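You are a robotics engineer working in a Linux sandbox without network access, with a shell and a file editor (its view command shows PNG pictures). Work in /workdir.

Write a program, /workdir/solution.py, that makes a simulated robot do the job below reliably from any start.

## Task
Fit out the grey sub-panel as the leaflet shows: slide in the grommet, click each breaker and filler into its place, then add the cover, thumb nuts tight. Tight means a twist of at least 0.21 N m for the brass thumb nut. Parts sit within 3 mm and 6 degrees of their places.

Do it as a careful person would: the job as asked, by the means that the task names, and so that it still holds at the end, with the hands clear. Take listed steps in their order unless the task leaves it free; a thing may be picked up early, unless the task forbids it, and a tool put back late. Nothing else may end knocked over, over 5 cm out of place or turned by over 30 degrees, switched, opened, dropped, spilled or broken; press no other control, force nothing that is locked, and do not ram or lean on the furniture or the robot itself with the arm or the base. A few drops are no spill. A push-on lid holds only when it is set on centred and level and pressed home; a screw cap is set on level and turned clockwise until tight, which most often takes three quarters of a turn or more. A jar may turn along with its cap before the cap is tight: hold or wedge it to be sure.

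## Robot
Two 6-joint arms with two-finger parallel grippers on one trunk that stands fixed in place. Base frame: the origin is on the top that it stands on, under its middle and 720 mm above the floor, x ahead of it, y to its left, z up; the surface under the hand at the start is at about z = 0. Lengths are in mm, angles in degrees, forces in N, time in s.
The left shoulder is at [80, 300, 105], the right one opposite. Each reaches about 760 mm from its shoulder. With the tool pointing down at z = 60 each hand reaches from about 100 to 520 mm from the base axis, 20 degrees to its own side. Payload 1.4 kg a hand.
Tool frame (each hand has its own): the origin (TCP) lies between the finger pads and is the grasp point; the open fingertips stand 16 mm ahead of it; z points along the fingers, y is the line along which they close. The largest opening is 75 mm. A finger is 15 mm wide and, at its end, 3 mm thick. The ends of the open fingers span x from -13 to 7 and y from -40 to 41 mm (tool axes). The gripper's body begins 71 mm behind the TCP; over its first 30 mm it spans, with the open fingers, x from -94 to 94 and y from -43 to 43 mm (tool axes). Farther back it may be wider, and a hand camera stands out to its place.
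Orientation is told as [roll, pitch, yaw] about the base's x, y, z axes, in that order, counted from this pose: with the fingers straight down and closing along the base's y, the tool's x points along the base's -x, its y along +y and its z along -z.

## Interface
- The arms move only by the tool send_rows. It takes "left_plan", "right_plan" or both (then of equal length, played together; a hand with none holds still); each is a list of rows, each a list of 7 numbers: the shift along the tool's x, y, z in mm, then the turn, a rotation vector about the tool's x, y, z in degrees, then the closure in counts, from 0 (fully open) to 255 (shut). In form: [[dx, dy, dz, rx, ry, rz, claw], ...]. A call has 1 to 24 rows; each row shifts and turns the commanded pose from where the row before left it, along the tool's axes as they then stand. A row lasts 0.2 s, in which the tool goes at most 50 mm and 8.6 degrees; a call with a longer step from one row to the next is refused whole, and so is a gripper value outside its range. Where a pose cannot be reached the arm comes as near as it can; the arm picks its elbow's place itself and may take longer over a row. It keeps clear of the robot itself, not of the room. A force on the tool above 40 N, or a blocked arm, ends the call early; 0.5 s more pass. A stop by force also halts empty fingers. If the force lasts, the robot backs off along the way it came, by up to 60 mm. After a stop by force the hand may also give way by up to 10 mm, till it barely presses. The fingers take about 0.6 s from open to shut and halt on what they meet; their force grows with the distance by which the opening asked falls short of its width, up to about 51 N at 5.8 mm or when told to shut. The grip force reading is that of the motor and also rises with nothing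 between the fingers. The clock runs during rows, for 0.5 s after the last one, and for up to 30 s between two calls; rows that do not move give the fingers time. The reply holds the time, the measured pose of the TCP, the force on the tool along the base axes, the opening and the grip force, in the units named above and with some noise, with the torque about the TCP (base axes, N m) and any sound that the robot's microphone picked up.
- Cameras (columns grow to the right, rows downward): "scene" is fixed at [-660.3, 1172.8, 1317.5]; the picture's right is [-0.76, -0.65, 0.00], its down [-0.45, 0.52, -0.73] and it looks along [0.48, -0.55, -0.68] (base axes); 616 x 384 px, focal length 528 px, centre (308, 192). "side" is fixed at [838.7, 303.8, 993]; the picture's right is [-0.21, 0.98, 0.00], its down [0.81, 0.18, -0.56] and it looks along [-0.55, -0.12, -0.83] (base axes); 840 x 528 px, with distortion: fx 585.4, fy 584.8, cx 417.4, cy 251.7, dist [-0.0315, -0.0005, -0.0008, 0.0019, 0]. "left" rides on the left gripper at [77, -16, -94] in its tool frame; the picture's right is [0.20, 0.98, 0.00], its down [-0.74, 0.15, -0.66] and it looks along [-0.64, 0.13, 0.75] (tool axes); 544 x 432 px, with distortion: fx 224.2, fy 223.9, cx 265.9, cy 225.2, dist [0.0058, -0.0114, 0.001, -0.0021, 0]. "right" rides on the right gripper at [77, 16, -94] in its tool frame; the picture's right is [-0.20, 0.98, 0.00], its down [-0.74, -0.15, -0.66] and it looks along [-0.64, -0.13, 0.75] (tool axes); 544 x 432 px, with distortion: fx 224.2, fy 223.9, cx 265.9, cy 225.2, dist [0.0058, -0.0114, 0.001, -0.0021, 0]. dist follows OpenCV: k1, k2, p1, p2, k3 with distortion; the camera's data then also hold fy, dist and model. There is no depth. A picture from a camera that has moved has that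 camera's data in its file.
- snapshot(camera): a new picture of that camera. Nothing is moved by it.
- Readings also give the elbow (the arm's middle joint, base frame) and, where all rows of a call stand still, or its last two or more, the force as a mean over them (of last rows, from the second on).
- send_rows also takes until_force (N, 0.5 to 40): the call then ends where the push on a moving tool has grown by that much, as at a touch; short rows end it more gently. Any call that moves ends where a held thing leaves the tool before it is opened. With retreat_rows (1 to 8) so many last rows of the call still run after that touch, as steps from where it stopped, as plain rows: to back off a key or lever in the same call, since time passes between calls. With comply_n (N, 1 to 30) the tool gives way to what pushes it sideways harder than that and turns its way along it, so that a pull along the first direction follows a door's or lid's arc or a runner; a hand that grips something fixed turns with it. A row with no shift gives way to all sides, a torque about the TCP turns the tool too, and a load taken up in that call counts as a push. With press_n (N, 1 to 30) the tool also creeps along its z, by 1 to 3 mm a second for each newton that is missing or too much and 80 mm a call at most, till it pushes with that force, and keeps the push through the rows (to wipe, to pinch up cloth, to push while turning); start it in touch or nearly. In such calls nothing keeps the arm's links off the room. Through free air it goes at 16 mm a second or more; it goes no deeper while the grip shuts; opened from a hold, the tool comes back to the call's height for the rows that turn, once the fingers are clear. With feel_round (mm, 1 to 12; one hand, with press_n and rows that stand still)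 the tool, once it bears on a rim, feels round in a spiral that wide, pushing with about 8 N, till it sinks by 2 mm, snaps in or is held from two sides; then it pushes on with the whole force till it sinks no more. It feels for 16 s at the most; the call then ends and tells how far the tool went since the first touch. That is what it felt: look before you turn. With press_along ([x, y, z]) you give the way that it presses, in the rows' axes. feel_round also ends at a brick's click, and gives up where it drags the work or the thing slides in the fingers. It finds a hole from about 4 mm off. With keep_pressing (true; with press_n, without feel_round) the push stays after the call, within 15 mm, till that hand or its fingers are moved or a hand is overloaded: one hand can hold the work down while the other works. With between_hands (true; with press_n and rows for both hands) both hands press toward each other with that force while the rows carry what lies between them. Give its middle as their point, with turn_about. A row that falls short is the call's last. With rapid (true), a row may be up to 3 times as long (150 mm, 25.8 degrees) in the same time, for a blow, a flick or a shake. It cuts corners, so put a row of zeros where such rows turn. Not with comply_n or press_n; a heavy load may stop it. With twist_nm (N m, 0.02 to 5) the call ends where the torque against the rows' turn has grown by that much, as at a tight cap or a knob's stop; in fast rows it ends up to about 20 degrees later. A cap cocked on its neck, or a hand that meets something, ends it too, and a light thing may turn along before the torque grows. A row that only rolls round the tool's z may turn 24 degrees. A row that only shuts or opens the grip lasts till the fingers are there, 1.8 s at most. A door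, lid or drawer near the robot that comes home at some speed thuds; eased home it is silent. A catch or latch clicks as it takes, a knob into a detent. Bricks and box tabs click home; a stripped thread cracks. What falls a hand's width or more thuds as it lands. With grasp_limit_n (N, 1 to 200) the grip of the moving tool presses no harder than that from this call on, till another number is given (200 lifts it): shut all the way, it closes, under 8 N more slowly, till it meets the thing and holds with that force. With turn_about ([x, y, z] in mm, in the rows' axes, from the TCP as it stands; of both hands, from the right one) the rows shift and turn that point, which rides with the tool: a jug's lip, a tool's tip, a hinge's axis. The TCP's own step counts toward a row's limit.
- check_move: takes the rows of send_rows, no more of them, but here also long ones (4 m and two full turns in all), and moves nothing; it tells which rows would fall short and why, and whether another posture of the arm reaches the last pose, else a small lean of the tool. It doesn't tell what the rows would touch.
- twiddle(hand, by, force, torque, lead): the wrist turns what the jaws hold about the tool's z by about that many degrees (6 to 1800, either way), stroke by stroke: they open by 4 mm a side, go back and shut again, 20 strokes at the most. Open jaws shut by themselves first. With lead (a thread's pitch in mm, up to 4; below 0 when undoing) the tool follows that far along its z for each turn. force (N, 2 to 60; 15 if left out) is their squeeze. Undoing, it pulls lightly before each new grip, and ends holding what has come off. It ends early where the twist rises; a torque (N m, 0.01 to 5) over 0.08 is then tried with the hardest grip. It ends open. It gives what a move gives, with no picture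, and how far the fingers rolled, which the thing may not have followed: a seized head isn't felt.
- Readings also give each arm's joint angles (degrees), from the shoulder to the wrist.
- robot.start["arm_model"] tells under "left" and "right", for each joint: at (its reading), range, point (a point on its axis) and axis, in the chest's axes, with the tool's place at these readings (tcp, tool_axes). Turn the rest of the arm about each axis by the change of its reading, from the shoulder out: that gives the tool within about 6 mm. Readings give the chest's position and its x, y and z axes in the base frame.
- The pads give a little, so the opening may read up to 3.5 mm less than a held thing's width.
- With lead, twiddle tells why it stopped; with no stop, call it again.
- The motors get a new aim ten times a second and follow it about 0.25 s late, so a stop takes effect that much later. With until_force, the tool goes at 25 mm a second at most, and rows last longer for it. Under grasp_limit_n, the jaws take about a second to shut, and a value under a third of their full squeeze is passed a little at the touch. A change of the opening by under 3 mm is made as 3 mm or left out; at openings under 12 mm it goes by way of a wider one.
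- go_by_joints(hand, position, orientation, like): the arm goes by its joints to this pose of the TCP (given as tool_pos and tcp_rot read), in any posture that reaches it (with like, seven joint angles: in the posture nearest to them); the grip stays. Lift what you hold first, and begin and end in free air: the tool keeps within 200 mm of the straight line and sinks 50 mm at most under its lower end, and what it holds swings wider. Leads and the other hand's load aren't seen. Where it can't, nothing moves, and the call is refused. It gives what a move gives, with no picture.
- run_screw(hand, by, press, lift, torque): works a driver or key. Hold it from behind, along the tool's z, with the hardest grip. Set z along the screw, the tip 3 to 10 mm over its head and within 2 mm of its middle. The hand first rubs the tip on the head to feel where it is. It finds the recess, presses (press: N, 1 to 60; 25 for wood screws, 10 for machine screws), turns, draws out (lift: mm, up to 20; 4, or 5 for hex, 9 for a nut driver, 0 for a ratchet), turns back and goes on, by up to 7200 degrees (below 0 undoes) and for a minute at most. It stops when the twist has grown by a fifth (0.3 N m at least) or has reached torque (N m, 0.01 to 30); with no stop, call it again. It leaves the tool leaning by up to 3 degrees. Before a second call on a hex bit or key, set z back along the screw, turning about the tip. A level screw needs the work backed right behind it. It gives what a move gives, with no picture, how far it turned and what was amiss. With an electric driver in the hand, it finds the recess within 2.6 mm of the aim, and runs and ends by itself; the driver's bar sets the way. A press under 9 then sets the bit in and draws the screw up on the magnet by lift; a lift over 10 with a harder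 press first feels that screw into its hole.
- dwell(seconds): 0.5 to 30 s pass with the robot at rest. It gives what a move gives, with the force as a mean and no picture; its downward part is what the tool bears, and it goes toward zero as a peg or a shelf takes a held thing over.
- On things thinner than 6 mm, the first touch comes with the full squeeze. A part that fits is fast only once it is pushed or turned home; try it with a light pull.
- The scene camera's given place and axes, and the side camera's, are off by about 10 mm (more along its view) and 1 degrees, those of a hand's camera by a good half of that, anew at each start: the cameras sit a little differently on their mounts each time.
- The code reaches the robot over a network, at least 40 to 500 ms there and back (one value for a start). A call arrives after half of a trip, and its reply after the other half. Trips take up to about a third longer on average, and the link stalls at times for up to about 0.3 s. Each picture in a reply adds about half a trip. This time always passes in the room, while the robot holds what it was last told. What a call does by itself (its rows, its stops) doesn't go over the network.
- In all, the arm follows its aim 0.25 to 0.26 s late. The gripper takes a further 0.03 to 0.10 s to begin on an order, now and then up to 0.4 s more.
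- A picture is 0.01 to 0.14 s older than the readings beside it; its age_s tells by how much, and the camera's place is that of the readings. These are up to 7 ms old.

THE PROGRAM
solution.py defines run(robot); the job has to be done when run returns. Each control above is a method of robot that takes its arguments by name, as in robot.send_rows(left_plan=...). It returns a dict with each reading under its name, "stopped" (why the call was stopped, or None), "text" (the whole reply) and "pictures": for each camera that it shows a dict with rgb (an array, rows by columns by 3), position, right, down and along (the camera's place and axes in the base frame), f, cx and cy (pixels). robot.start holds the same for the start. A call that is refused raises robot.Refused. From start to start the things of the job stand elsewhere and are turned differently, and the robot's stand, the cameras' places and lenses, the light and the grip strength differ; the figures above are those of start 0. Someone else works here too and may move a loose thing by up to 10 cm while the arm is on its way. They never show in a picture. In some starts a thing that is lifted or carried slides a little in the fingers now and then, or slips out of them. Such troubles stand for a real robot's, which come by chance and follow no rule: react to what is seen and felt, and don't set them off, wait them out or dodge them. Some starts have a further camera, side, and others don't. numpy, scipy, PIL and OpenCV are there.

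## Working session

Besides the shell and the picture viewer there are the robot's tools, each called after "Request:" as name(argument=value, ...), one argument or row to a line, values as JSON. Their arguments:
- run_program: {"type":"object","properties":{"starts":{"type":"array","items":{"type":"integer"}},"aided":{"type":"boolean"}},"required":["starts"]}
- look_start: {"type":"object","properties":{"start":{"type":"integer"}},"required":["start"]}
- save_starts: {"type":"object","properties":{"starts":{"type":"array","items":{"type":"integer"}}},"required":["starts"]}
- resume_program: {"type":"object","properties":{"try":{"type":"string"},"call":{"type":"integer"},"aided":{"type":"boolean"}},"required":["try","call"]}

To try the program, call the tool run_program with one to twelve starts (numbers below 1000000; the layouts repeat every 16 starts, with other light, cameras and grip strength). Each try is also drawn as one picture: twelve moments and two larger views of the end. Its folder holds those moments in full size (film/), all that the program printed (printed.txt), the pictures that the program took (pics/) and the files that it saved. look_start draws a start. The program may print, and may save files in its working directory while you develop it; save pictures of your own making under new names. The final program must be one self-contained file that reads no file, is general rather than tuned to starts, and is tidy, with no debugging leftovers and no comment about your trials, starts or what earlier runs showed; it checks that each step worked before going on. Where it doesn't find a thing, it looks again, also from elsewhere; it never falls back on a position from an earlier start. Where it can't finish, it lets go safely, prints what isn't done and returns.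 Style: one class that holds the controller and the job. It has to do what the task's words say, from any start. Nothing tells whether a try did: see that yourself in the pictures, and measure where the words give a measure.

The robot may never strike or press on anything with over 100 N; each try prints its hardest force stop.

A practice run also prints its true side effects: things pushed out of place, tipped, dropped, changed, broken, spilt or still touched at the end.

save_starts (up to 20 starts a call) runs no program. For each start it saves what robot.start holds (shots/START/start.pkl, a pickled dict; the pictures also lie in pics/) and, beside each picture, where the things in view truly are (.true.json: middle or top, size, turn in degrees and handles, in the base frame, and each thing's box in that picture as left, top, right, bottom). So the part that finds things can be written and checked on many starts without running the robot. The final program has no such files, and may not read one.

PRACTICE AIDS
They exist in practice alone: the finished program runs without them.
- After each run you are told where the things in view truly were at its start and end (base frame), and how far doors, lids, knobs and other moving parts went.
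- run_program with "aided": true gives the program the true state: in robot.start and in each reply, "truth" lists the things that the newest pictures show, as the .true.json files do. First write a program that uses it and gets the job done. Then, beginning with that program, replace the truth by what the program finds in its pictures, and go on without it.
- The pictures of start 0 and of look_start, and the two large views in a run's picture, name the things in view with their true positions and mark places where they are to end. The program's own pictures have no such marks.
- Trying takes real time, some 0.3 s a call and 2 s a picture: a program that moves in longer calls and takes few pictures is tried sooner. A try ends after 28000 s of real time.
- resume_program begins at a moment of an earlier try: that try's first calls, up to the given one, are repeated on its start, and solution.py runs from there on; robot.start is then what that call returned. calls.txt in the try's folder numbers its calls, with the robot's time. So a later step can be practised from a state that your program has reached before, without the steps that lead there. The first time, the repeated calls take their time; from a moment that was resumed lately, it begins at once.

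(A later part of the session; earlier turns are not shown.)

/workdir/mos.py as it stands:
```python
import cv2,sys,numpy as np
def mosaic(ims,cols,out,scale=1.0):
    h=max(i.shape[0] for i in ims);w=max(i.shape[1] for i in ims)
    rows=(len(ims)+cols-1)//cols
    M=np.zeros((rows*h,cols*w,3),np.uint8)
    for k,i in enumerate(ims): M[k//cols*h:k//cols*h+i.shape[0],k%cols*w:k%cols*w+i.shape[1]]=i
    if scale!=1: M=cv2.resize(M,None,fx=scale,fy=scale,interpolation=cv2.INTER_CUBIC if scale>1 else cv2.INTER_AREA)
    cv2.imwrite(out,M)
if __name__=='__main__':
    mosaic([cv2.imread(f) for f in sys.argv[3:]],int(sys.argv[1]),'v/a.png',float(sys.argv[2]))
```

View /workdir/runs/046_start2077/film.png

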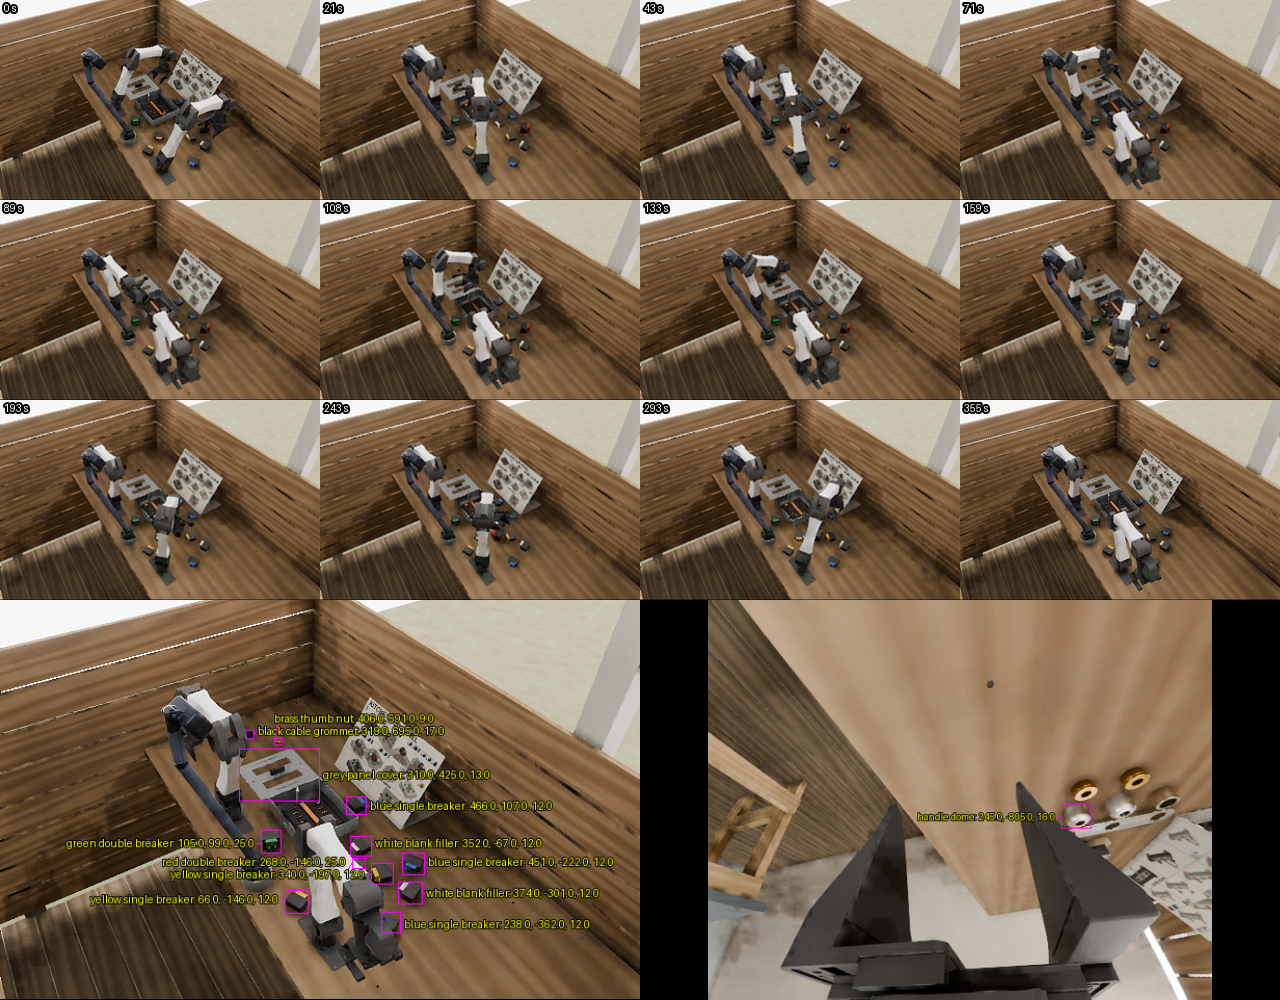

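```bash
cd /workdir && ls -la src && cat build.py && grep -n "^def \|^    def \|^class " solution.py | awk -F'[(]' '{printf "%s; ", $1}' | sed 's/    def //g; s/def //g'
```

```text
total 156
drwxr-xr-x  2 agent agent  4096 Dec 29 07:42 .
drwxr-xr-x 13 agent agent  4096 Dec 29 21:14 ..
-rw-r--r--  1 agent agent  5039 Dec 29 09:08 a_geom.py
-rw-r--r--  1 agent agent 19145 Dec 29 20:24 b_shapes.py
-rw-r--r--  1 agent agent 13705 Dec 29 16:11 c_sight.py
-rw-r--r--  1 agent agent 10010 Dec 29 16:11 c_stray.py
-rw-r--r--  1 agent agent  9139 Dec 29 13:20 d_filter.py
-rw-r--r--  1 agent agent 13624 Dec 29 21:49 e_look.py
-rw-r--r--  1 agent agent 13009 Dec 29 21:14 f_move.py
-rw-r--r--  1 agent agent 10955 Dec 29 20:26 g_plan.py
-rw-r--r--  1 agent agent  9406 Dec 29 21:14 h_survey.py
-rw-r--r--  1 agent agent  6259 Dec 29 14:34 i_handle.py
-rw-r--r--  1 agent agent 11841 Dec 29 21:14 j_job.py
-rw-r--r--  1 agent agent   728 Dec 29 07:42 z_run.py
import sys,glob,pickle,zlib,base64
src=''.join(open(f).read() for f in sorted(glob.glob('src/[a-z]_*.py')))
if len(sys.argv)==1: open('solution.py','w').write(src);sys.exit()
st='STATE=None;CALL=0\n'
if len(sys.argv)>2:
    st='STATE=%r;CALL=%s\n'%(base64.b64encode(zlib.compress(open(f'runs/{sys.argv[2]}/ck/{sys.argv[3]}.pkl','rb').read())).decode(),sys.argv[3])
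open('solution.py','w').write(src+open('devbase.py').read()+st+open(sys.argv[1]).read())
18:shift; 26:turn; 37:nudge; 45:twist_between; 51:inverse; 55:carry; 60:norm; 64:grid; 89:chain; 98:solve_joints; 114:error_terms; 133:claw_for; 137:camera_pose; 143:arm_spheres; 198:shape; 222:placed; 226:about; 230:disc; 251:panel_boxes; 268:breaker_boxes; 275:cover_boxes; 306:resting; 313:is_flat; 317:flattened; 323:settled; 329:askew; 336:grasps; 343:breaker_grasps; 363:spare_grasps; 387:row_of_places; 405:middle_of; 409:gaps; 418:centred; 425:room_around; 440:cheapest_chain; 458:gather; 465:cast; 492:project; 503:pixels_of; 507:rays_of; 515:on_level; 521:sample; 529:finger_outline; 535:hand_mask; 548:table_brightness; 554:chart; 568:pixels_over; 574:local_tints; 581:seen_edges; 602:edge_pixels; 610:find_steps; 625:align; 651:rough_align; 668:gains; 677:best_rest; 690:wrong_way_up; 702:standards; 727:standing_out; 735:skin; 760:bearing_of; 764:fresh_edges; 781:find_clues; 803:spot_in; 811:weigh; 828:stray_trials; 848:stray_pose; 870:class PanelFitter:; 873:__init__; 896:read; 914:trunk; 918:links; 926:joints_for; 931:tool; 935:mount; 938:add; 954:forget; 957:doubt; 963:sensitivity; 978:absorb; 1007:view_of; 1021:fit_fingers; 1038:body; 1048:surroundings; 1056:scenery; 1060:neighbours; 1072:fit; 1084:colours_of; 1093:spread_of; 1097:track; 1132:count_sighting; 1146:sure; 1150:missing; 1155:guesses; 1171:shortlist; 1180:discover; 1203:admit; 1228:bar_guesses; 1241:seek_panel; 1262:obstacles; 1269:clutter; 1276:clearance; 1293:slack; 1298:allowed; 1318:may_handle; 1323:eased; 1334:send; 1345:follow; 1357:route; 1394:berth; 1398:withdraw; 1418:travel; 1430:glide; 1440:settle; 1451:move_by; 1455:relax; 1461:set_fingers; 1465:park; 1473:park_both; 1478:engage; 1487:station_costs; 1513:screwing_costs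; 1520:spots; 1534:plan; 1584:plan_set_down; 1598:pushing_hand; 1622:plan_shove; 1645:glance; 1648:look; 1659:review; 1675:lookouts; 1682:in_sight; 1690:visit; 1698:find_panel; 1716:calibrate; 1730:look_from_best; 1742:seek; 1764:survey; 1771:inspect; 1786:likeliest_stray; 1790:seek_stray; 1807:search; 1818:check_load; 1825:measure_load; 1845:take; 1871:tool_for; 1875:bring; 1883:check_room; 1889:press; 1893:let_go; 1900:set_down; 1918:shove; 1940:goals; 1944:goal; 1951:height; 1955:rub; 1961:push_home; 1981:enter; 2006:strokes; 2015:regrip; 2030:tighten; 2043:screw_down; 2065:fit_in; 2077:check_place; 2091:make_room; 2108:astray; 2113:advance; 2129:tidy_hand; 2137:persist; 2149:fill; 2158:work; 2164:give_up; 2175:run; 
```

```bash
cd /workdir && cat src/e_look.py
```

```text
    def body(self, arm, margin=0):
        """An arm's links and hand as boxes, for the other arm to avoid and for pictures to leave out."""
        links = self.links(arm)
        boxes = [("other", about(42), about(42), (0, 300), links[1]), ("other", (0, 290), about(42), (10, 105), links[2]),
                 ("other", (-48, 96), about(48), (-120, 0), links[3]),
                 ("other", (-94, 107), about(60), (-166, -70), links[6]), ("other", (-65, 7), about(60), (-70, 16), links[6])]
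        form = shape(boxes)
        form.half += margin
        return Record(kind="arm", shape=form, pose=np.eye(4))

    def surroundings(self):
        """The walls, and what lies beyond this work place."""
        middle = self.panel.pose[Y, 3] if self.panel else -280
        wall, end = middle + WALL_BESIDE_PANEL, middle - WALL_BESIDE_PANEL - 30
        boxes = [("other", (720, 900), about(2000), (0, 900)), ("other", (-200, 900), (wall, wall + 200), (0, 900)),
                 ("other", (-2000, -70), about(2000), (-1, 0)), ("other", about(2000), (end - 2000, end), (-1, 0))]
        return [FIXTURES] + [Record(shape=shape([box]), pose=np.eye(4)) for box in boxes]

    def scenery(self, view, skip=None):
        """All that may show in a picture."""
        return [thing for thing in self.things + [view.arm.load] if thing and thing is not skip] + view.others

    def neighbours(self, view, thing, pose):
        """What may show in front of a thing or behind it."""
        eye = view.camera[:3, 3]
        line = carry(pose, thing.shape.middle[None])[0] - eye
        others = [FIXTURES]
        for other in self.scenery(view, thing):
            offset = middle_of(other) - eye
            aside = norm(np.cross(offset, line)) / norm(line)
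            if aside < other.shape.radius + 1.5 * thing.shape.radius * max(1, norm(offset) / norm(line)):
                others.append(other)
        return others

    def fit(self, view, thing, start, expected, spread, reach=7):
        """Fit a thing's edges to a picture."""
        fit, others = Record(pose=start), self.neighbours(view, thing, start)
        for reaches in ((reach, 0.6 * reach + 1, 3), (3, 2, 2)):
            edges = seen_edges(view, thing, fit.pose, others)
            if len(edges) < 12:
                return None
            fit = align(view, edges, fit.pose, expected, spread, reaches)
        away = twist_between(expected, fit.pose)
        fit.surprise = away @ np.linalg.solve(spread, away)
        return fit

    def colours_of(self, view, thing, pose):
        """The share of the thing that has the right colours at this pose, and the clouds that its cap shows."""
        patch = chart(view, pixels_over(view, carry(pose, thing.shape.corners), 700), self.neighbours(view, thing, pose))
        depth, material, _ = cast(view.camera[:3, 3], patch.rays, gather([Record(shape=thing.shape, pose=pose)]))
        shows = depth < patch.depth
        cap = shows & (material == NUMBER.get(thing.kind))
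        match = (patch.likeness[shows, material[shows]].sum() + 1) / (shows.sum() + 2)
        return match, patch.clouds[cap].sum(0) / (cap.sum() + 30)

    def spread_of(self, view, thing):
        slopes = self.sensitivity(view.arm, thing, thing.pose)
        return slopes @ self.covariance @ slopes.T + np.diag(np.repeat(np.maximum(standards(thing).floor, (1, 0.4)) / 2, 3) ** 2)

    def track(self, view, thing):
        """Measure a known thing anew. True: it is there. False: it should show but doesn't. None: can't tell.

        One picture can't measure a thing that lies askew; it only shows if its colours are gone."""
        distance = norm(middle_of(thing) - view.camera[:3, 3])
        showing = sample(view.clear, pixels_of(view, carry(thing.pose, thing.shape.footprint))).mean()
        needs = standards(thing)
        if showing < needs.showing or distance > SIGHT + thing.shape.radius:
            return None
        if thing.kind in GRASPS and askew(thing.kind, thing.pose[None])[0] == 2:
            return None if self.colours_of(view, thing, thing.pose)[0] > 0.4 else False
        spread = self.spread_of(view, thing)
        doubt = np.sqrt(np.trace(spread[:3, :3])) + np.radians(np.sqrt(np.trace(spread[3:, 3:]))) * thing.shape.radius / 2
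        doubt *= view.lens["f"] / distance
        for rough in (False, True) if doubt < 5 or not thing.sightings else (True, True):
            start = thing.pose
            if rough:
                edges = seen_edges(view, thing, start, [])
                if len(edges) < 20:
                    return None
                start = rough_align(view, edges, start, 4 * spread, (5, 3.5, 2.5, 2), self.random)
            fit = self.fit(view, thing, start, thing.pose, spread)
            if not fit or len(fit.edges) < (100 if thing is self.panel else 30):
                return None
            match, cap = self.colours_of(view, thing, fit.pose)
            coloured = match > (0.35 if thing.sightings > 1 and fit.share > 0.62 else 0.55)
            if fit.share > needs.share and fit.support > needs.support and coloured and fit.surprise < 30:
                if thing.kind == "nut" and wrong_way_up(view, fit.pose):
                    return False
                self.absorb(view, thing, fit, needs.floor)
                self.count_sighting(view, thing, fit, cap)
                return True
        return False

    @staticmethod
    def count_sighting(view, thing, fit, cap):
        """A sighting counts if it is from a new place and fixes the thing both ways.

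        All of them decide a cap's colour. Glare whitens any cap, so a little colour is enough."""
        thing.misses = 0
        if fit.hold > (1 if thing.shape.radius < 100 else 3) and norm(view.camera[:3, 3] - thing.seen_from) > 40:
            thing.sightings, thing.seen_from = thing.sightings + 1, view.camera[:3, 3]
        thing.votes += cap
        if thing.kind in POLES:
            votes = {colour: thing.votes @ (CLOUD_NAMES == colour) for colour in POLES} | {"white": 0.05 * thing.votes.sum()}
            votes[thing.kind] += 0.02
            thing.kind = max((colour for colour in POLES if POLES[colour] == POLES[thing.kind]), key=votes.get)
            thing.shape = SHAPES[thing.kind]

    def sure(self):
        """The things that have been seen from more than one place, and not been missed since."""
        return [thing for thing in self.things if thing.sightings > 1 and not thing.misses]

    def missing(self):
        """The kinds of which fewer are known for sure than there have to be."""
        known = [thing.kind for thing in self.sure()] + [arm.load.kind for arm in self.arms if arm.load] + INVENTORY[:self.done]
        return [kind for kind in TUMBLES if known.count(kind) < INVENTORY.count(kind)]

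    def guesses(self, view, seed, scenery):
        """What could rest where a pixel looks, and how much of the picture each guess explains."""
        for kind, tumbles in TUMBLES.items():
            form = SHAPES[kind]
            spot = on_level(view, seed[None], min(form.middle[Z], 25))[0]
            reach = min(1.6 * form.radius + 10, form.radius + 50) * view.lens["f"] / norm(spot - view.camera[:3, 3])
            window = np.clip([seed - reach, seed + reach], 0, view.clear.shape[::-1])
            patch = chart(view, np.transpose(grid(*np.linspace(*window, 22).T)), scenery)
            telling = patch.likeness[:, NUMBER.get(kind, form.material[0])] - patch.explained
            if (telling > 0.5).sum() > (2 if form.radius < 100 else 25):
                for tumble, usual in tumbles:
                    pose, gain = best_rest(view, patch, form, resting(kind, tumble), spot[:2], self.random)
                    rays = rays_of(view, seed + 3.0 * np.array([(0, 0), (0, 1), (0, -1), (1, 0), (-1, 0)]))
                    if np.isfinite(cast(view.camera[:3, 3], rays, gather([Record(shape=form, pose=pose)]))[0]).any():
                        yield Record(gain=gain * np.ptp(window, axis=0).prod(), usual=usual, kind=kind, shape=form, pose=pose)

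    def shortlist(self, view, guesses):
        """The two best guesses, by their colours, their edges and how usual they are."""
        most = max([guess.gain for guess in guesses], default=0)
        guesses = [guess for guess in guesses if guess.gain > 0.8 * most]
        for guess in guesses:
            fit = len(guesses) > 1 and self.fit(view, guess, guess.pose, guess.pose, np.diag(np.square([4, 4, 1, 1, 1, 7])))
            guess.merit = guess.gain / most + (fit.share if fit else 0) + 0.15 * guess.usual
        return sorted(guesses, key=lambda guess: -guess.merit)[:2]

    def discover(self, view):
        """Enter what the picture shows and the map lacks, from the thickest unexplained patch on."""
        height, width = view.clear.shape
        pixels = np.transpose(grid(np.arange(0, width, 4.0), np.arange(0, height, 4.0)))
        untried, changed = np.ones((height // 4, width // 4), np.uint8), True
        for _ in range(12):
            if changed:
                scenery = [thing for thing in self.scenery(view) if not getattr(thing, "misses", 0)] + self.surroundings()
                whole = chart(view, pixels, scenery)
                distance = norm(on_level(view, whole.pixels, 15) - view.camera[:3, 3])
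                cells = tuple((whole.pixels // 4).astype(int).T[::-1])
                odd = np.zeros_like(untried)
                odd[cells] = (whole.explained < 0.35) & (distance < SIGHT + 40)
            thickness = (cv2.distanceTransform(odd, cv2.DIST_L2, 3) * untried)[cells] - 0.5
            thickness *= np.where(thickness > 1, 4 * distance / view.lens["f"], 0)
            if thickness.max() < 5 or not self.missing():
                return
            seed = whole.pixels[thickness.argmax()]
            radius = (1.5 * thickness.max() + 12) * view.lens["f"] / distance[thickness.argmax()] / 4
            cv2.circle(untried, tuple(map(int, seed // 4)), int(radius), 0, -1)
            guesses = self.shortlist(view, list(self.guesses(view, seed, scenery)))
            changed = any(self.admit(view, guess.kind, guess.pose) for guess in guesses)

    def admit(self, view, kind, pose):
        """Try a guess, unless it cuts into the panel's base; if it holds, it takes the place of what it contradicts."""
        body = np.maximum(carry(pose, SHAPES[kind].footprint), (-np.inf, -np.inf, 0.6 * SEAT_Z))
        if kind not in self.missing() or room_around(body, 0, [self.panel]).min() < -5:
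            return False
        doubted = [thing for thing in self.things if thing.misses]
        self.things = [thing for thing in self.things if not thing.misses]
        slack = 3 + SHAPES[kind].radius / 20
        thing = self.add(view.arm, kind, pose, (slack, slack, 7 if SHAPES[kind].radius < 100 else 3))
        found = self.track(view, thing) and thing.sightings > 0
        self.things += doubted
        for other in [other for other in self.things if found and other is not thing]:
            if room_around(carry(thing.pose, thing.shape.footprint), 0, [other]).min() < -5:
                if other is not self.panel and (other.misses or other.sightings < 2):
                    self.forget(other)
                else:
                    found = False
        if found:
            alike = [other for other in self.things if other.kind == kind]
            if len(alike) > INVENTORY[self.done:].count(kind):
                self.forget(max(alike, key=lambda other: (other.misses, -other.sightings)))
        else:
            self.forget(thing)
        return found

    def bar_guesses(self, view):
        """Poses of the panel, from patches that could be its copper bus bar."""
        redness = np.minimum(view.colour[..., 1], view.colour[..., 1] - 2 * view.colour[..., 2])
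        warm = (redness > 0.045) & (view.colour[..., 0] > 0.3) & (view.clear > 0)
        _, labels, stats, _ = cv2.connectedComponentsWithStats(cv2.erode(warm.astype(np.uint8), np.ones((3, 3))))
        for label in np.flatnonzero((stats[:, 4] > 120) & (stats[:, 4] < 9000)):
            spots = on_level(view, np.argwhere(labels == label)[:, ::-1], 16)[:, :2]
            centre, sides, angle = cv2.minAreaRect(spots.astype(np.float32))
            if 8 < min(sides) < 26 and 60 < max(sides) < 210:
                yaw = (angle + 90 * (sides[0] > sides[1]) + 90) % 180 - 90
                for slide in {0, *np.round(np.array([-1, 1]) * max(0, 78 - max(sides) / 2) / 15) * 15}:
                    yield shift(*centre) @ turn(Z, yaw) @ shift(y=slide)

    def seek_panel(self, view):
        """Find the panel without trusting the arm's readings."""
        for guess in self.bar_guesses(view):
            panel = self.panel or self.add(view.arm, "panel", guess, (60, 60, 20))
            ray = (guess[:3, 3] - view.camera[:3, 3]) / norm(guess[:3, 3] - view.camera[:3, 3])
            loose = np.diag(np.square([3.0, 3, 3, 4, 4, 3]))
            loose[:3, :3] += 20**2 * np.outer(ray, ray) + 10**2 * np.outer(guess[:3, Y], guess[:3, Y])
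            edges = seen_edges(view, panel, guess, [])
            if len(edges) > 300:
                start = rough_align(view, edges, guess, loose, (7, 5, 3.5, 2.5, 2), self.random)
                fit = self.fit(view, panel, start, panel.pose, self.spread_of(view, panel))
                if fit and fit.share > 0.53 and fit.agrees.sum() > 230 and fit.surprise < 30:
                    self.absorb(view, panel, fit, standards(panel).floor)
                    self.panel = panel
                    return True
            if not self.panel:
                self.forget(panel)
        return False
```

```bash
cd /workdir && cat src/h_survey.py
```

```text
    # Finding the things.

    def glance(self, arm):
        return self.view_of(arm, self.robot.snapshot(camera=arm.name)["pictures"][arm.name])

    def look(self, arm):
        """Take a picture and bring all that shows in it up to date."""
        view = self.glance(arm)
        view.panel_found = arm.panel_looks >= 2 and self.track(view, self.panel)
        if not view.panel_found and view.panel_found is not None and not arm.load:
            view.panel_found = self.seek_panel(view)
        arm.panel_looks += bool(view.panel_found)
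        if arm.panel_looks >= 3:
            self.review(view)
        return view

    def review(self, view):
        """Measure the known things, drop those that are gone or entered twice, and enter new ones."""
        for thing in sorted(self.things, key=lambda thing: norm(thing.pose[:3, 3] - view.camera[:3, 3])):
            if thing is not self.panel and self.track(view, thing) is False:
                if thing.sightings > 1:
                    self.doubt(thing)
                else:
                    thing.misses += 1
                if thing.misses > min(thing.sightings, 3) or self.colours_of(view, thing, thing.pose)[0] < 0.4:
                    self.forget(thing)
        for thing, other in itertools.combinations(sorted(self.sure(), key=lambda thing: thing.sightings), 2):
            if thing.kind == other.kind and norm(middle_of(thing) - middle_of(other)) < 10:
                self.forget(thing)
        if self.missing():
            self.discover(view)

    def lookouts(self, arm):
        """Clear postures from which the camera looks at the table."""
        postures = self.random.uniform((-120, -25, -62, -32, -40, -104), (120, 60, 40, -11, 40, 104), (9000, 6))
        height = self.links(arm, postures)[:, 6, Z, 3]
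        postures = postures[(height > 125) & (height < 230)]
        return postures[self.clearance(arm, postures, OPEN_WIDTH, self.obstacles(arm) + self.clutter()) > self.berth(arm) + 3]

    def in_sight(self, arm, joints, points, farthest, steepest):
        """Which of the points the camera has in view at each of the readings, near enough and from high enough."""
        cameras = self.links(arm, joints)[:, 6] @ self.mount(arm)
        local = carry(inverse(cameras), points)
        clear = cv2.erode(hand_mask(arm.lens, arm.side, OPEN_WIDTH, self.mount(arm)), np.ones((25, 25)))
        shows = (sample(clear, project(arm.lens, local)) > 0.5) & (local[..., Z] > 50)
        return shows & (norm(local) < farthest) & (cameras[:, None, Z, 3] - points[:, Z] > steepest * norm(local))

    def visit(self, arm, posture):
        """Look from a posture, if there is a way to it."""
        try:
            self.travel(arm, posture, OPEN_WIDTH, blind=True)
        except RuntimeError:
            return None
        return self.look(arm)

    def find_panel(self):
        """Search the strip ahead of the robot with both cameras."""
        for arm in self.arms:
            self.look(arm)
        x, y = grid(np.arange(200, 401, 50.0), np.arange(-500, 501, 50.0))
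        cells, wanted = np.c_[x, y, 0 * x + 15], np.ones(len(x))
        for arm in [arm for arm in self.arms for _ in range(3)] * 4:
            if self.panel:
                return
            postures = self.lookouts(arm)
            postures = postures[np.abs(postures[:, 0] + 25 * arm.side) < 45]
            seen = self.in_sight(arm, postures, cells, 430, 0.55)
            best = (seen @ wanted / (1 + np.abs(postures - arm.joints).max(1) / 100)).argmax()
            wanted[seen[best]] *= 0.3
            self.visit(arm, postures[best])
        if not self.panel:
            raise RuntimeError("the panel is not found")

    def calibrate(self, arm):
        """Learn an arm's errors by looking at the panel from very different postures."""
        self.engage(arm)
        x, y = grid(np.linspace(-100, 100, 5), np.linspace(-120, 120, 5))
        visited = [arm.joints]
        while arm.panel_looks < 7 and len(visited) < 16:
            postures = self.lookouts(arm)
            share = self.in_sight(arm, postures, carry(self.panel.pose, np.c_[x, y, 0 * x + 20]), 470, 0.5).mean(1)
            postures = postures[share >= (0.7 if arm.panel_looks > 2 else 0.85) * share.max()]
            visited.append(postures[norm((postures[:, None] - visited) * (2, 2, 2, 3, 2, 0.7)).min(1).argmax()])
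            self.visit(arm, visited[-1])
        if arm.panel_looks < 3:
            raise RuntimeError(f"the {arm.name} camera does not find the panel")

    def look_from_best(self, worth):
        """Look from the posture, of either arm, that is worth the most for the way to it; the arm, that posture and the view."""
        choices = []
        for arm in self.arms:
            postures = self.lookouts(arm)
            moves = np.abs(postures - arm.joints).max(1)
            merits = worth(arm, postures) * (moves > 15) / (200 + moves + 100 * (arm is not self.working))
            choices += [(merits.max(), arm, postures[merits.argmax()])] if len(postures) else []
        _, arm, posture = max(choices, key=lambda choice: choice[0])
        self.engage(arm)
        return arm, posture, self.visit(arm, posture)

    def seek(self, kinds, near, looks):
        """Look round, first near a point, until none of these kinds is missing; the views taken."""
        x, y = grid(np.arange(-20, 601, 40.0), np.arange(-600, 661, 40.0) + self.panel.pose[Y, 3])
        cells = np.c_[x, y, 0 * x + 15]
        wanted = np.ones(len(cells)) if near is None else 0.01 + np.exp(-(norm(cells[:, :2] - near[:2]) / 130) ** 2)
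        views = []
        for _ in range(looks):
            missing = set(kinds) & set(self.missing())
            if not missing:
                break
            unsure = [thing for thing in self.things if thing.kind in missing and (thing.misses or thing.sightings < 2)]
            spots = np.concatenate([cells] + [carry(thing.pose, thing.shape.landmarks) for thing in unsure])
            weights = np.r_[wanted, np.full(len(spots) - len(cells), wanted.sum() / 100)]
            arm, posture, view = self.look_from_best(lambda arm, postures: self.in_sight(arm, postures, spots, SIGHT, 0.55) @ weights)
            seen = self.in_sight(arm, posture[None], cells, SIGHT, 0.55)[0]
            wanted[seen] *= 0.7
            if view:
                eye = view.camera[:3, 3]
                wanted[seen] *= np.where(cast(eye, cells[seen] - eye, gather(self.scenery(view)))[0] > 1, 0.3, 1)
                views.append(view)
        return views

    def survey(self):
        """Find the panel, learn both arms' errors on it, and find the parts."""
        self.find_panel()
        for arm in self.arms:
            self.calibrate(arm)
        self.seek(INVENTORY, None, 40)

    def inspect(self, point):
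        """Views of what is at a point, from near by and from different sides."""
        views, eyes, around = [], [point], point + np.transpose(grid(*[(-25, 25)] * 3))

        def worth(arm, postures):
            cameras = (self.links(arm, postures)[:, 6] @ self.mount(arm))[:, :3, 3]
            apart = norm(cameras[:, None] - eyes).min(1).clip(None, 130)
            return self.in_sight(arm, postures, around, SIGHT, 0.7).mean(1) ** 4 * apart / norm(cameras - point) ** 2

        for _ in range(5):
            arm, posture, view = self.look_from_best(worth)
            eyes.append((self.links(arm, posture)[6] @ self.mount(arm))[:3, 3])
            views += [view] * bool(view)
        return views

    def likeliest_stray(self, views, kind, near, reach):
        clues = list(find_clues(views, self.sure(), self.surroundings()))
        return stray_pose(clues, kind, near, reach, self.sure(), self.random)

    def seek_stray(self, kind, last, views):
        """Enter a lost thing that lies askew, or on another, if the views and some closer ones show it."""
        form, found = SHAPES[kind], self.likeliest_stray(views, kind, last, 300)
        closer = self.inspect(carry(found.pose, form.middle[None])[0]) if found.showing > 1 else []
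        if kind not in self.missing() or not closer:
            return
        found = self.likeliest_stray(views + closer, kind, found.pose, form.radius + 30)
        if found.edges > max(1.5, 0.28 * found.showing) and abs(found.gap) < 6:
            outline = carry(found.pose, form.footprint)
            self.things = [thing for thing in self.things if thing.sightings > 1 and not thing.misses
                           or thing.kind != kind and room_around(outline, 0, [thing]).min() > 0]
            pose = found.pose @ turn(Z, np.degrees(np.arctan2(-found.pose[Z, X], found.pose[Z, Y])) * (kind == "nut"))
            flat = settled(form, pose)
            on_table = is_flat(flat) and (pose - flat)[Z] @ (*form.middle, 1) < 2.5
            thing = self.add(self.working, kind, flat if on_table else pose, (1, 1, 2))
            thing.sightings, thing.stray = 2, not on_table

    def search(self, needed):
        """Find what has got lost, near where it was; the kind that is needed now, anywhere."""
        for kind, last in self.losses[::-1]:
            views = self.seek([kind], last[:3, 3], 8)
            if views and kind in self.missing():
                self.seek_stray(kind, last, views)
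        self.seek([needed], None, 25)
        self.losses = [(kind, last) for kind, last in self.losses if kind in self.missing()]
```

```bash
cd /workdir && cat src/j_job.py src/z_run.py
```

```text
    # The job.

    def goals(self, place):
        """The two poses in which a part fits its place."""
        return self.panel.pose @ place.pose @ turn(Z, np.array([0, 180]))

    def goal(self, place, thing):
        """The pose in its place that is nearest to the thing's."""
        poses = self.goals(place)
        if thing.kind == "nut":
            return nudge(poses[0], (0, 0, 0, 0, 0, twist_between(poses[0], thing.pose)[5]))
        return max(poses, key=lambda pose: pose[:3, X] @ thing.pose[:3, X])

    def height(self, arm, place):
        """How far the load is above its place."""
        return (arm.load.pose - self.goal(place, arm.load))[Z, 3]

    def rub(self, arm):
        """Rub the load round on its place, lightly; the soft arm makes little of the circle that it is sent."""
        circle = 6 * turn(Z, np.arange(0, 361, 30))[:, :3, X]
        steps = np.diff(circle, axis=0, prepend=0, append=0)
        self.press(arm, 3, len(steps), np.pad(steps, ((0, 0), (0, 3))))

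    def push_home(self, arm, place):
        """Press the load into its place, and ease off. True if it is home: a breaker by its click, the rest by their height."""
        if place.kind in POLES:
            for force, count in ((12, 5), (30, 8), (30, 14)):
                if not self.clicked:
                    upright = twist_between(arm.load.pose, self.goal(place, arm.load)) * (0, 0, 0, 1, 1, 0)
                    self.press(arm, force, count, upright / count)
            for _ in range(2):
                if not self.clicked and self.height(arm, place) < place.entered:
                    self.glide(arm, shift(z=-8) @ self.tool(arm), 0.1, until_force=8)
        elif place.kind != "nut" and self.height(arm, place) < place.entered:
            self.press(arm, 10, 5)
            for _ in range(3):
                if self.height(arm, place) > 2:
                    self.relax(arm)
                    self.press(arm, 10, 5)
        low = self.height(arm, place) < place.home
        self.press(arm, 2, 5)
        return self.clicked if place.kind in POLES else low

    def enter(self, arm, place, goal):
        """Bring the load over its place and let it down, each time at the likeliest spot not yet tried, till it is home."""
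        aside = shift(*self.panel.pose[:3, Y] * place.aside)
        self.bring(arm, aside @ goal, place.lift)
        self.clicked = False
        spots = np.transpose(grid(np.arange(-4, 4.1, 0.5), np.arange(-4, 4.1, 0.5)))
        odds, drift = np.exp(-norm(spots @ self.tool(arm)[:2, :2] / (2.5, 1.7)) ** 2), np.zeros(2)
        for _ in range(5 if place.kind in POLES else 12):
            self.check_room(arm, self.goal(place, arm.load))
            self.glide(arm, aside @ shift(z=place.level + 4) @ self.tool_for(arm, self.goal(place, arm.load)), until_force=15)
            self.measure_load(self.look(arm))
            aim, goal = spots[odds.argmax()] - drift, self.goal(place, arm.load)
            self.settle(arm, shift(*aim, place.level) @ self.tool_for(arm, goal), 1.0, 6)
            self.press(arm, 4, 3 + int(place.level / 3.5))
            landed = twist_between(goal, arm.load.pose)[:2]
            if self.height(arm, place) > place.entered:
                self.rub(arm)
            if self.push_home(arm, place):
                return
            odds *= 1 - 0.9 * np.exp(-(norm(spots - landed) / (1.3 if place.kind in POLES else 1)) ** 2)
            drift = (drift + np.clip(landed - aim, -1.5, 1.5)) / 2
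            self.glide(arm, shift(z=place.level + 8 - self.height(arm, place)) @ self.tool(arm), until_force=25)
            self.measure_load(self.glance(arm))
        raise RuntimeError(f"the {place.kind} does not go in")

    def strokes(self, arm, place):
        """The unbroken runs of tool poses through which the hand can turn a nut clockwise, all the way down its stud."""
        tools = self.goals(place)[0] @ turn(Z, np.arange(0, 360, 7.5)) @ GRASPS["nut"][0].tool
        low, high = (self.joints_for(arm, shift(z=height) @ tools) for height in (0.5, 9))
        good = np.flatnonzero((self.slack(arm, low) > 2) & (self.slack(arm, high) > 2))
        good = good[np.argsort(-low[good, 5])]
        good = good[self.clearance(arm, low[good], 42, [self.panel]) > 1] if len(good) else good
        return [tools[run] for run in np.split(good, np.flatnonzero(np.diff(low[good, 5]) < -12) + 1) if len(run) > 4]

    def regrip(self, arm, way):
        """Take the nut anew at the start of a stroke. Fingers that meet something on their way back come down from above."""
        start = self.links(arm, way[0])[6]
        self.set_fingers(arm, 42)
        try:
            self.follow(arm, list(way[way[:, 5] > arm.joints[5] + 2][::-1]), 1)
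            self.settle(arm, start, 1.5, 2)
        except RuntimeError:
            self.relax(arm)
            self.glide(arm, shift(z=30) @ self.tool(arm))
            self.travel(arm, self.eased(arm, shift(z=30) @ start)[0])
            self.glide(arm, start, until_force=15)
            self.settle(arm, start, 1.5, 2)
        self.set_fingers(arm, 0)

    def tighten(self, arm, friction):
        """Turn on in small steps for as long as the nut resists. True once it is tight."""
        most = 0
        for step in range(30):
            if self.slack(arm, arm.joints) < 2 or step > 8 and most < 0.1:
                break
            twist = self.send(arm, [(0, 0, 0, 0, 0, 3), np.zeros(6), np.zeros(6)])[arm.name + "_moment"][Z] - friction
            if min(twist, most + 0.12) > TIGHT:
                print(f"A nut is tight, at {twist:.2f} N m.")
                return True
            most = max(most, twist)
        return False

    def screw_down(self, arm, place):
        """Run the nut that the hand holds down its stud, stroke by stroke, and tighten it. One that won't run stays in the hand."""
        height, nut, turned, frictions = self.height(arm, place), arm.load, 0, [0.05]
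        stroke = max(self.strokes(arm, place), key=lambda tools: (tools[:, :3, X] @ self.tool(arm)[:3, X]).max())
        arm.load = None
        while turned < 2 * THREAD_TURN:
            way = self.joints_for(arm, shift(z=max(height - THREAD_PITCH * turned / 360, 0.5)) @ stroke)
            if turned:
                self.regrip(arm, way)
            if not 22 < arm.width < 30:
                self.doubt(nut)
                raise RuntimeError("the nut is not on its stud")
            start, options = arm.joints[5], {"press_n": 3} if turned < 360 else {}
            reply = self.follow(arm, list(way[way[:, 5] < start - 2]), 1, twist_nm=0.2, **options)
            turned += max(start - arm.joints[5], 30)
            if not reply["stopped"]:
                frictions.append(reply[arm.name + "_moment"][Z])
            elif self.tighten(arm, max(np.median(frictions), 0)):
                return
        arm.load = nut
        raise RuntimeError("the nut does not get tight")

    def fit_in(self, move, place):
        """Put the load into its place; from then on it is a part of the panel."""
        arm, thing = move.arm, move.arm.load
        self.enter(arm, place, move.pose)
        pose = self.goal(place, thing)
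        if place.kind == "nut":
            self.screw_down(arm, place)
        self.let_go(arm, move.hold.width + 10)
        self.check_place(arm, thing, pose)
        self.panel.shape = shape(self.panel.shape.boxes + placed(inverse(self.panel.pose) @ pose, thing.shape.boxes))
        self.done += 1

    def check_place(self, arm, thing, pose):
        """Raise unless a picture, or a second one from higher up, shows the thing in its place."""
        for again in (False, True):
            if again:
                self.glide(arm, shift(z=30) @ self.tool(arm))
            view = self.look(arm) if again else self.glance(arm)
            fit = self.fit(view, thing, pose, pose, np.diag(np.square([3, 3, 4, 3, 3, 3])))
            if fit and fit.share > 0.42 and self.colours_of(view, thing, pose)[0] > 0.6:
                miss = twist_between(pose, fit.pose)
                if norm(miss[:3]) < 3.5 and norm(miss[3:]) < 6:
                    return
        self.doubt(thing)
        raise RuntimeError(f"the {thing.kind} is not in its place")

    def make_room(self, place, things):
        """No part can be brought to the place as things stand: move one of them, or what crowds it or the place."""
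        holds, goals = [hold for hold in GRASPS[place.kind] if hold.fits], self.goals(place)
        costs = [self.station_costs(arm, things[0], goal, holds, place.lift, place.level) for arm in self.arms for goal in goals]
        centres = [thing.pose[:3, 3] for thing in things] if np.isfinite(costs).any() else [goals[0, :3, 3]]
        loose = [(norm(centres - thing.pose[:3, 3]).min() - thing.shape.radius, thing) for thing in self.things if thing.kind in GRASPS]
        for distance, thing in sorted(loose, key=lambda pair: pair[0] * self.random.uniform(0.7, 1.3)):
            if distance < 130:
                move = not any(thing is other for other in things) and self.plan(thing, None, spare=True)
                if move:
                    self.take(move)
                    return self.set_down(move)
                move = self.plan_shove(thing)
                if move:
                    return self.shove(move)
        raise RuntimeError(f"no way is found to bring a {place.kind} to its place")

    def astray(self):
        """The things that have fallen askew or into the panel."""
        return [thing for thing in self.sure() if thing.kind in GRASPS and (
            thing.stray or (np.abs(carry(inverse(self.panel.pose) @ thing.pose, thing.shape.middle[None])[0, :2]) < (108, 125)).all())]

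    def advance(self, place):
        """One move toward filling a place. What has gone astray is seen to first."""
        self.search(place.kind)
        astray = self.astray()[:1]
        things = astray or [thing for thing in self.things if thing.kind == place.kind and thing.sightings and not thing.misses]
        if not things:
            raise RuntimeError(f"no {place.kind} is found")
        tries = [(place, False), (place, True)] * (things[0].kind == place.kind) + [(None, True)] * len(astray)
        for aim, spare in tries:
            moves = [move for thing in things if len(thing.failures) < 4 and (move := self.plan(thing, aim, spare))]
            if moves:
                move = min(moves, key=lambda move: move.cost)
                self.take(move)
                return self.fit_in(move, place) if move.last else self.set_down(move)
        return self.make_room(place, things)

    def tidy_hand(self, arm):
        """After a trouble, get a hand into free air and its load onto the table."""
        self.relax(arm)
        self.withdraw(arm, blind=True)
        if arm.load:
            self.measure_load(self.glance(arm))
            self.set_down(self.plan_set_down(arm))

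    def persist(self, step, tries):
        """Take a step, and after a trouble tidy up and take it again, so many times at the most."""
        for tried in range(tries):
            try:
                if tried and self.working:
                    self.tidy_hand(self.working)
                return step()
            except self.troubles as trouble:
                if tried == tries - 1:
                    raise
                print(f"Trouble: {trouble}.")

    def fill(self, place):
        """Make moves till a place is filled."""
        done = self.done
        for _ in range(10):
            self.advance(place)
            if self.done > done:
                return
        raise RuntimeError(f"the {place.kind} does not get to its place")

    def work(self):
        self.persist(self.survey, 3)
        for place in PLACES:
            self.persist(lambda: self.fill(place), 20)
        self.persist(self.park_both, 3)

    def give_up(self, trouble):
        """Tell what is left to do, leave what is held on the table and get the hands clear."""
        print(f"Stopped: {trouble}. Not done:", ", ".join([place.kind for place in PLACES[self.done:]] + ["parking the arms"]))
        for arm in sorted(self.arms, key=lambda arm: arm is not self.working):
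            for step in (self.tidy_hand, self.tidy_hand, self.park):
                try:
                    step(arm)
                except self.troubles as error:
                    print(f"The {arm.name} hand is not clear: {error}.")


def run(robot):
    fitter = PanelFitter(robot)
    try:
        fitter.work()
    except fitter.troubles as trouble:
        fitter.give_up(trouble)
```

```bash
cd /workdir && ls *.py | tr '\n' ' '; cat devbase.py; cat x4.py
```

```text
build.py dat.py dev.py devbase.py e1.py e2.py e3.py e4.py e5.py e6.py e60.py e61.py e62.py e63.py e64.py e65.py e66.py e67.py e68.py e69.py e70.py e71.py e72.py e73.py e74.py e75.py e76.py e77.py e78.py e80.py e81.py e82.py e83.py e84.py ed.py gather.py lg.py mos.py ovs.py solution.py t1.py t10.py t100.py t101.py t102.py t103.py t104.py t105.py t106.py t107.py t108.py t109.py t11.py t110.py t12.py t13.py t14.py t15.py t16.py t17.py t17b.py t18.py t19.py t2.py t20.py t21.py t22.py t23.py t24.py t25.py t26.py t27.py t28.py t29.py t3.py t30.py t31.py t32.py t33.py t34.py t35.py t36.py t37.py t38.py t39.py t4.py t40.py t41.py t42.py t43.py t44.py t45.py t46.py t47.py t48.py t49.py t5.py t50.py t51.py t52.py t53.py t54.py t55.py t56.py t57.py t58.py t59.py t6.py t60.py t61.py t62.py t63.py t64.py t65.py t66.py t67.py t68.py t69.py t7.py t70.py t71.py t72.py t73.py t74.py t75.py t76.py t77.py t78.py t79.py t8.py t80.py t81.py t82.py t83.py t84.py t85.py t86.py t87.py t88.py t89.py t9.py t90.py t91.py t92.py t93.py t94.py t95.py t96.py t97.py t98.py t99.py truth.py vw.py x1.py x10.py x11.py x2.py x3.py x4.py x5.py x6.py x7.py x8.py x9.py zm.py zz.py 

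# ---- development only
import pickle,time,os,base64,zlib,traceback
np.set_printoptions(precision=2,suppress=True,linewidth=200)
LOG=open('log.txt','w')
for d in('ck','lk','ov'): os.makedirs(d,exist_ok=True)
def log(*a): print(*a,file=LOG,flush=True)
class Spy:
    def __init__(s,r,n=0): s.r=r;s.n=n;s.start=r.start;s.last=None;s.truth=None;s.Refused=r.Refused;s.t=0
    def __getattr__(s,name):
        f=getattr(s.r,name)
        def g(**k):
            s.n+=1;rep=f(**k);s.last=rep;s.t=rep.get('time_s',s.t)
            if name=='check_move': log('  #%d check'%s.n,rep['text'][:150])
            elif name!='snapshot':
                h='left' if 'left_plan' in k or k.get('hand')=='left' else 'right';o={a:b for a,b in k.items() if 'plan' not in a and a!='press_along'}
                extra=[l for l in rep['text'].split('\n') if not l.startswith(('left_','right_','time_s','chest','truth','stops so','left joints','right joints'))]
                log('  #%d %s %s %s t%.0f F%s M%s w%.1f'%(s.n,h[0],len(k.get(h+'_plan',[])),o or '',rep['time_s'],rep[h+'_contact_force'],rep[h+'_moment'],rep[h+'_grip_width']),' '.join(extra)[:300])
            return rep
        return g
import warnings;warnings.filterwarnings('ignore','Gimbal')
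def pose6(T): return np.r_[T[:3,3],Rotation.from_matrix(T[:3,:3]).as_euler('xyz',degrees=True)].round()
MAXERR=[12]
SKIP=('robot','view','troubles')
class Dev(PanelFitter):
    view=None
    def blob(s): return pickle.dumps({k:v for k,v in s.__dict__.items() if k not in SKIP})
    def checkpoint(s,name):
        open('ck/%d.pkl'%s.robot.n,'wb').write(s.blob());log('CK',s.robot.n,name,'t%.0f cpu %.0f'%(s.robot.t,time.process_time()))
    def fit(s,view,thing,*a,**k):
        f=super().fit(view,thing,*a,**k)
        if f and hasattr(thing,'number'): view.dots[thing.number]=(edge_pixels(view,f.edges,f.pose)[1],f.agrees)
        view.last=f;return f
    def track(s,view,thing):
        p=thing.pose;view.last=None;r=super().track(view,thing);f=view.last
        if r is not None and f: view.notes.append('%s%d:%.2f/%.1f%s'%(thing.kind[:3],thing.number,f.share,norm((f.pose-p)[:3,3]),'' if r else '!'))
        return r
    def flush(s):
        view,s.view=s.view,None
        if not view: return
        im=cv2.resize((255*np.clip(view.rgb[:340,:,::-1],0,1)**.8).astype(np.uint8),None,fx=1.5,fy=1.5,interpolation=cv2.INTER_CUBIC)
        for u,ok in view.dots.values():
            for p,w in zip(u,ok): cv2.circle(im,tuple((((p+.5)*1.5-.5)*16).astype(int).tolist()),12,(0,255,0) if w else (0,0,255),-1,cv2.LINE_AA,4)
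        cv2.putText(im,str(view.n),(2,im.shape[0]-6),0,.8,(0,255,255),2);cv2.imwrite('ov/%d.jpg'%view.n,im)
        log('  #%d look %s'%(view.n,view.arm.name[0]),' '.join(view.notes))
    def send(s,*a,**k): s.flush();return super().send(*a,**k)
    def glance(s,arm):
        s.flush();pre=s.blob();v=s.view=super().glance(arm);v.n=s.robot.n;v.last=None;v.truth=s.robot.last.get('truth');v.dots={};v.notes=[]
        open('lk/%d.pkl'%v.n,'wb').write(zlib.compress(pickle.dumps((pre,arm.name,v.lens,s.robot.last.get('truth'))),1));return v
    def measure_load(s,view):
        g=view.arm.load.grip;t=view.arm.load;f=PanelFitter.fit(s,view,t,t.pose,t.pose,np.eye(6)*1e-4,3);r=super().measure_load(view);w=twist_between(g,t.grip)
        view.notes.append('LOAD %s %.2f>%.2f %s'%(r,f.share if f else 0,view.last.share if view.last else 0,w[[0,2,4]].round(1)));return r
    def take(s,m):
        s.flush();log('TAKE %s%d %s tilt %d w %d at %s -> %s last %s cost %.0f'%(m.thing.kind,m.thing.number,m.arm.name,m.hold.tilt,m.hold.width,pose6(m.thing.pose),pose6(m.pose),m.last,m.cost));return super().take(m)
    def shove(s,m):
        s.flush();log('SHOVE %s%d %s at %s -> %s room %.1f'%(m.thing.kind,m.thing.number,m.arm.name,pose6(m.thing.pose),pose6(m.pose),m.room));return super().shove(m)
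    def glide(s,arm,tool,*a,**k):
        r=super().glide(arm,tool,*a,**k);log('     miss',twist_between(tool,s.tool(arm)).round(1));return r
    def advance(s,place):
        s.flush();s.checkpoint('advance %d %s missing %s'%(s.done,place.kind,s.missing()))
        try: return super().advance(place)
        except Exception as e:
            s.flush();log('ERR',e,'' if type(e) is RuntimeError else traceback.format_exc());print(s.robot.n,end=' ');s.robot.errors=s.robot.__dict__.get('errors',0)+1
            if s.robot.errors>MAXERR[0]: raise KeyError('too many')
            raise
    def tidy_hand(s,arm):
        s.flush();s.checkpoint('tidy')
        try: return super().tidy_hand(arm)
        except Exception as e: s.flush();log('ERR',e,'' if type(e) is RuntimeError else traceback.format_exc());print(s.robot.n,'tidy:',end=' ');raise
    def screw_down(s,arm,place):
        r=super().screw_down(arm,place);log('SCREWED',r);return r
    def check_place(s,arm,thing,pose):
        try: return super().check_place(arm,thing,pose)
        finally:
            f=s.view.last;s.view.notes.append('PLACED %s %s'%(thing.kind,f and ('%.2f'%f.share,twist_between(pose,f.pose).round(1))))
    def seek_stray(s,kind,last,views):
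        near=last[:3,3];n0=s.entered;s.flush();tr=[(t['centre'],t['tilt']) for v in views[::-1] for t in (v.truth or []) if kind in t['name'] and norm(np.array(t['centre'][:2])-near[:2])<300]
        log('STRAY?',kind,near.round(),[v.n for v in views],'truth',sorted({(tuple(c),t) for c,t in tr})[:4]);super().seek_stray(kind,last,views);log('  entered',[(t.number,t.stray) for t in s.things if t.kind==kind and t.number>n0])
_stray_pose=stray_pose
def stray_pose(clues,kind,*a):
    r=_stray_pose(clues,kind,*a);log('  STRAY=',carry(r.pose,SHAPES[kind].middle[None])[0].round(),'tilt %.0f'%np.degrees(np.arccos(r.pose[2,2])),'colour %.1f edges %.1f showing %.1f gap %.1f'%(r.colour,r.edges,r.showing,r.gap),pose6(r.pose));return r
def begin(robot,state=None,n=0):
    if state is None: return Dev(Spy(robot))
    J=Dev.__new__(Dev);J.__dict__.update(pickle.loads(zlib.decompress(base64.b64decode(state))));J.robot=Spy(robot,n);J.troubles=(RuntimeError,ValueError,robot.Refused);J.losses=[(k,shift(*p) if p.ndim==1 else p) for k,p in J.losses];J.read(robot.start)
    for t in J.things+[a.load for a in J.arms if a.load]: t.__dict__.setdefault('stray',False)
    for t in J.things+[a.load for a in J.arms if a.load]:
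        if len(t.votes)!=len(CLOUD_ROWS): t.votes=1.*(CLOUD_NAMES==t.kind)+(t.kind=='white')*(CLOUD_NAMES=='light')
    return J
def _wrap(name):
    f=getattr(PanelFitter,name)
    def g(s,arm,*a,**k):
        r=f(s,arm,*a,**k)
        if arm.load and arm.load.kind==PLACES[s.done].kind:
            w=twist_between(s.goal(PLACES[s.done],arm.load),arm.load.pose)
            if abs(w[:2]).max()<20: log('     == '+name,w.round(1))
        return r
    setattr(Dev,name,g)
for _n in('settle','press'): _wrap(_n)
def run(robot):
    J=begin(robot,STATE,CALL)
    try:
        if not STATE: J.work()
        else:
            if any(a.load for a in J.arms) or TIDY: J.tidy_hand(J.working)
            for place in PLACES[J.done:]: J.persist(lambda:J.fill(place),20)
            J.park_both()
    except Exception: J.flush();log(traceback.format_exc());print('FAILED',end=' ')
    print('done',J.done,'calls',J.robot.n,'cpu %.0f'%time.process_time(),'MB',__import__('resource').getrusage(0).ru_maxrss//1000)
TIDY=False
```

```bash
cd /workdir && python3 mos.py 4 0.85 runs/046_start2077/pics/{010,014,018,021,024,027,078,081,083,086,088,092,102,110,113,116}_right.png && cp v/a.png v/f1.png && python3 mos.py 4 0.85 runs/046_start2077/pics/{034,038,041,044,047,053,059,061,064,068,070,073}_left.png && cp v/a.png v/f2.png
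```

```text
(no output)
```

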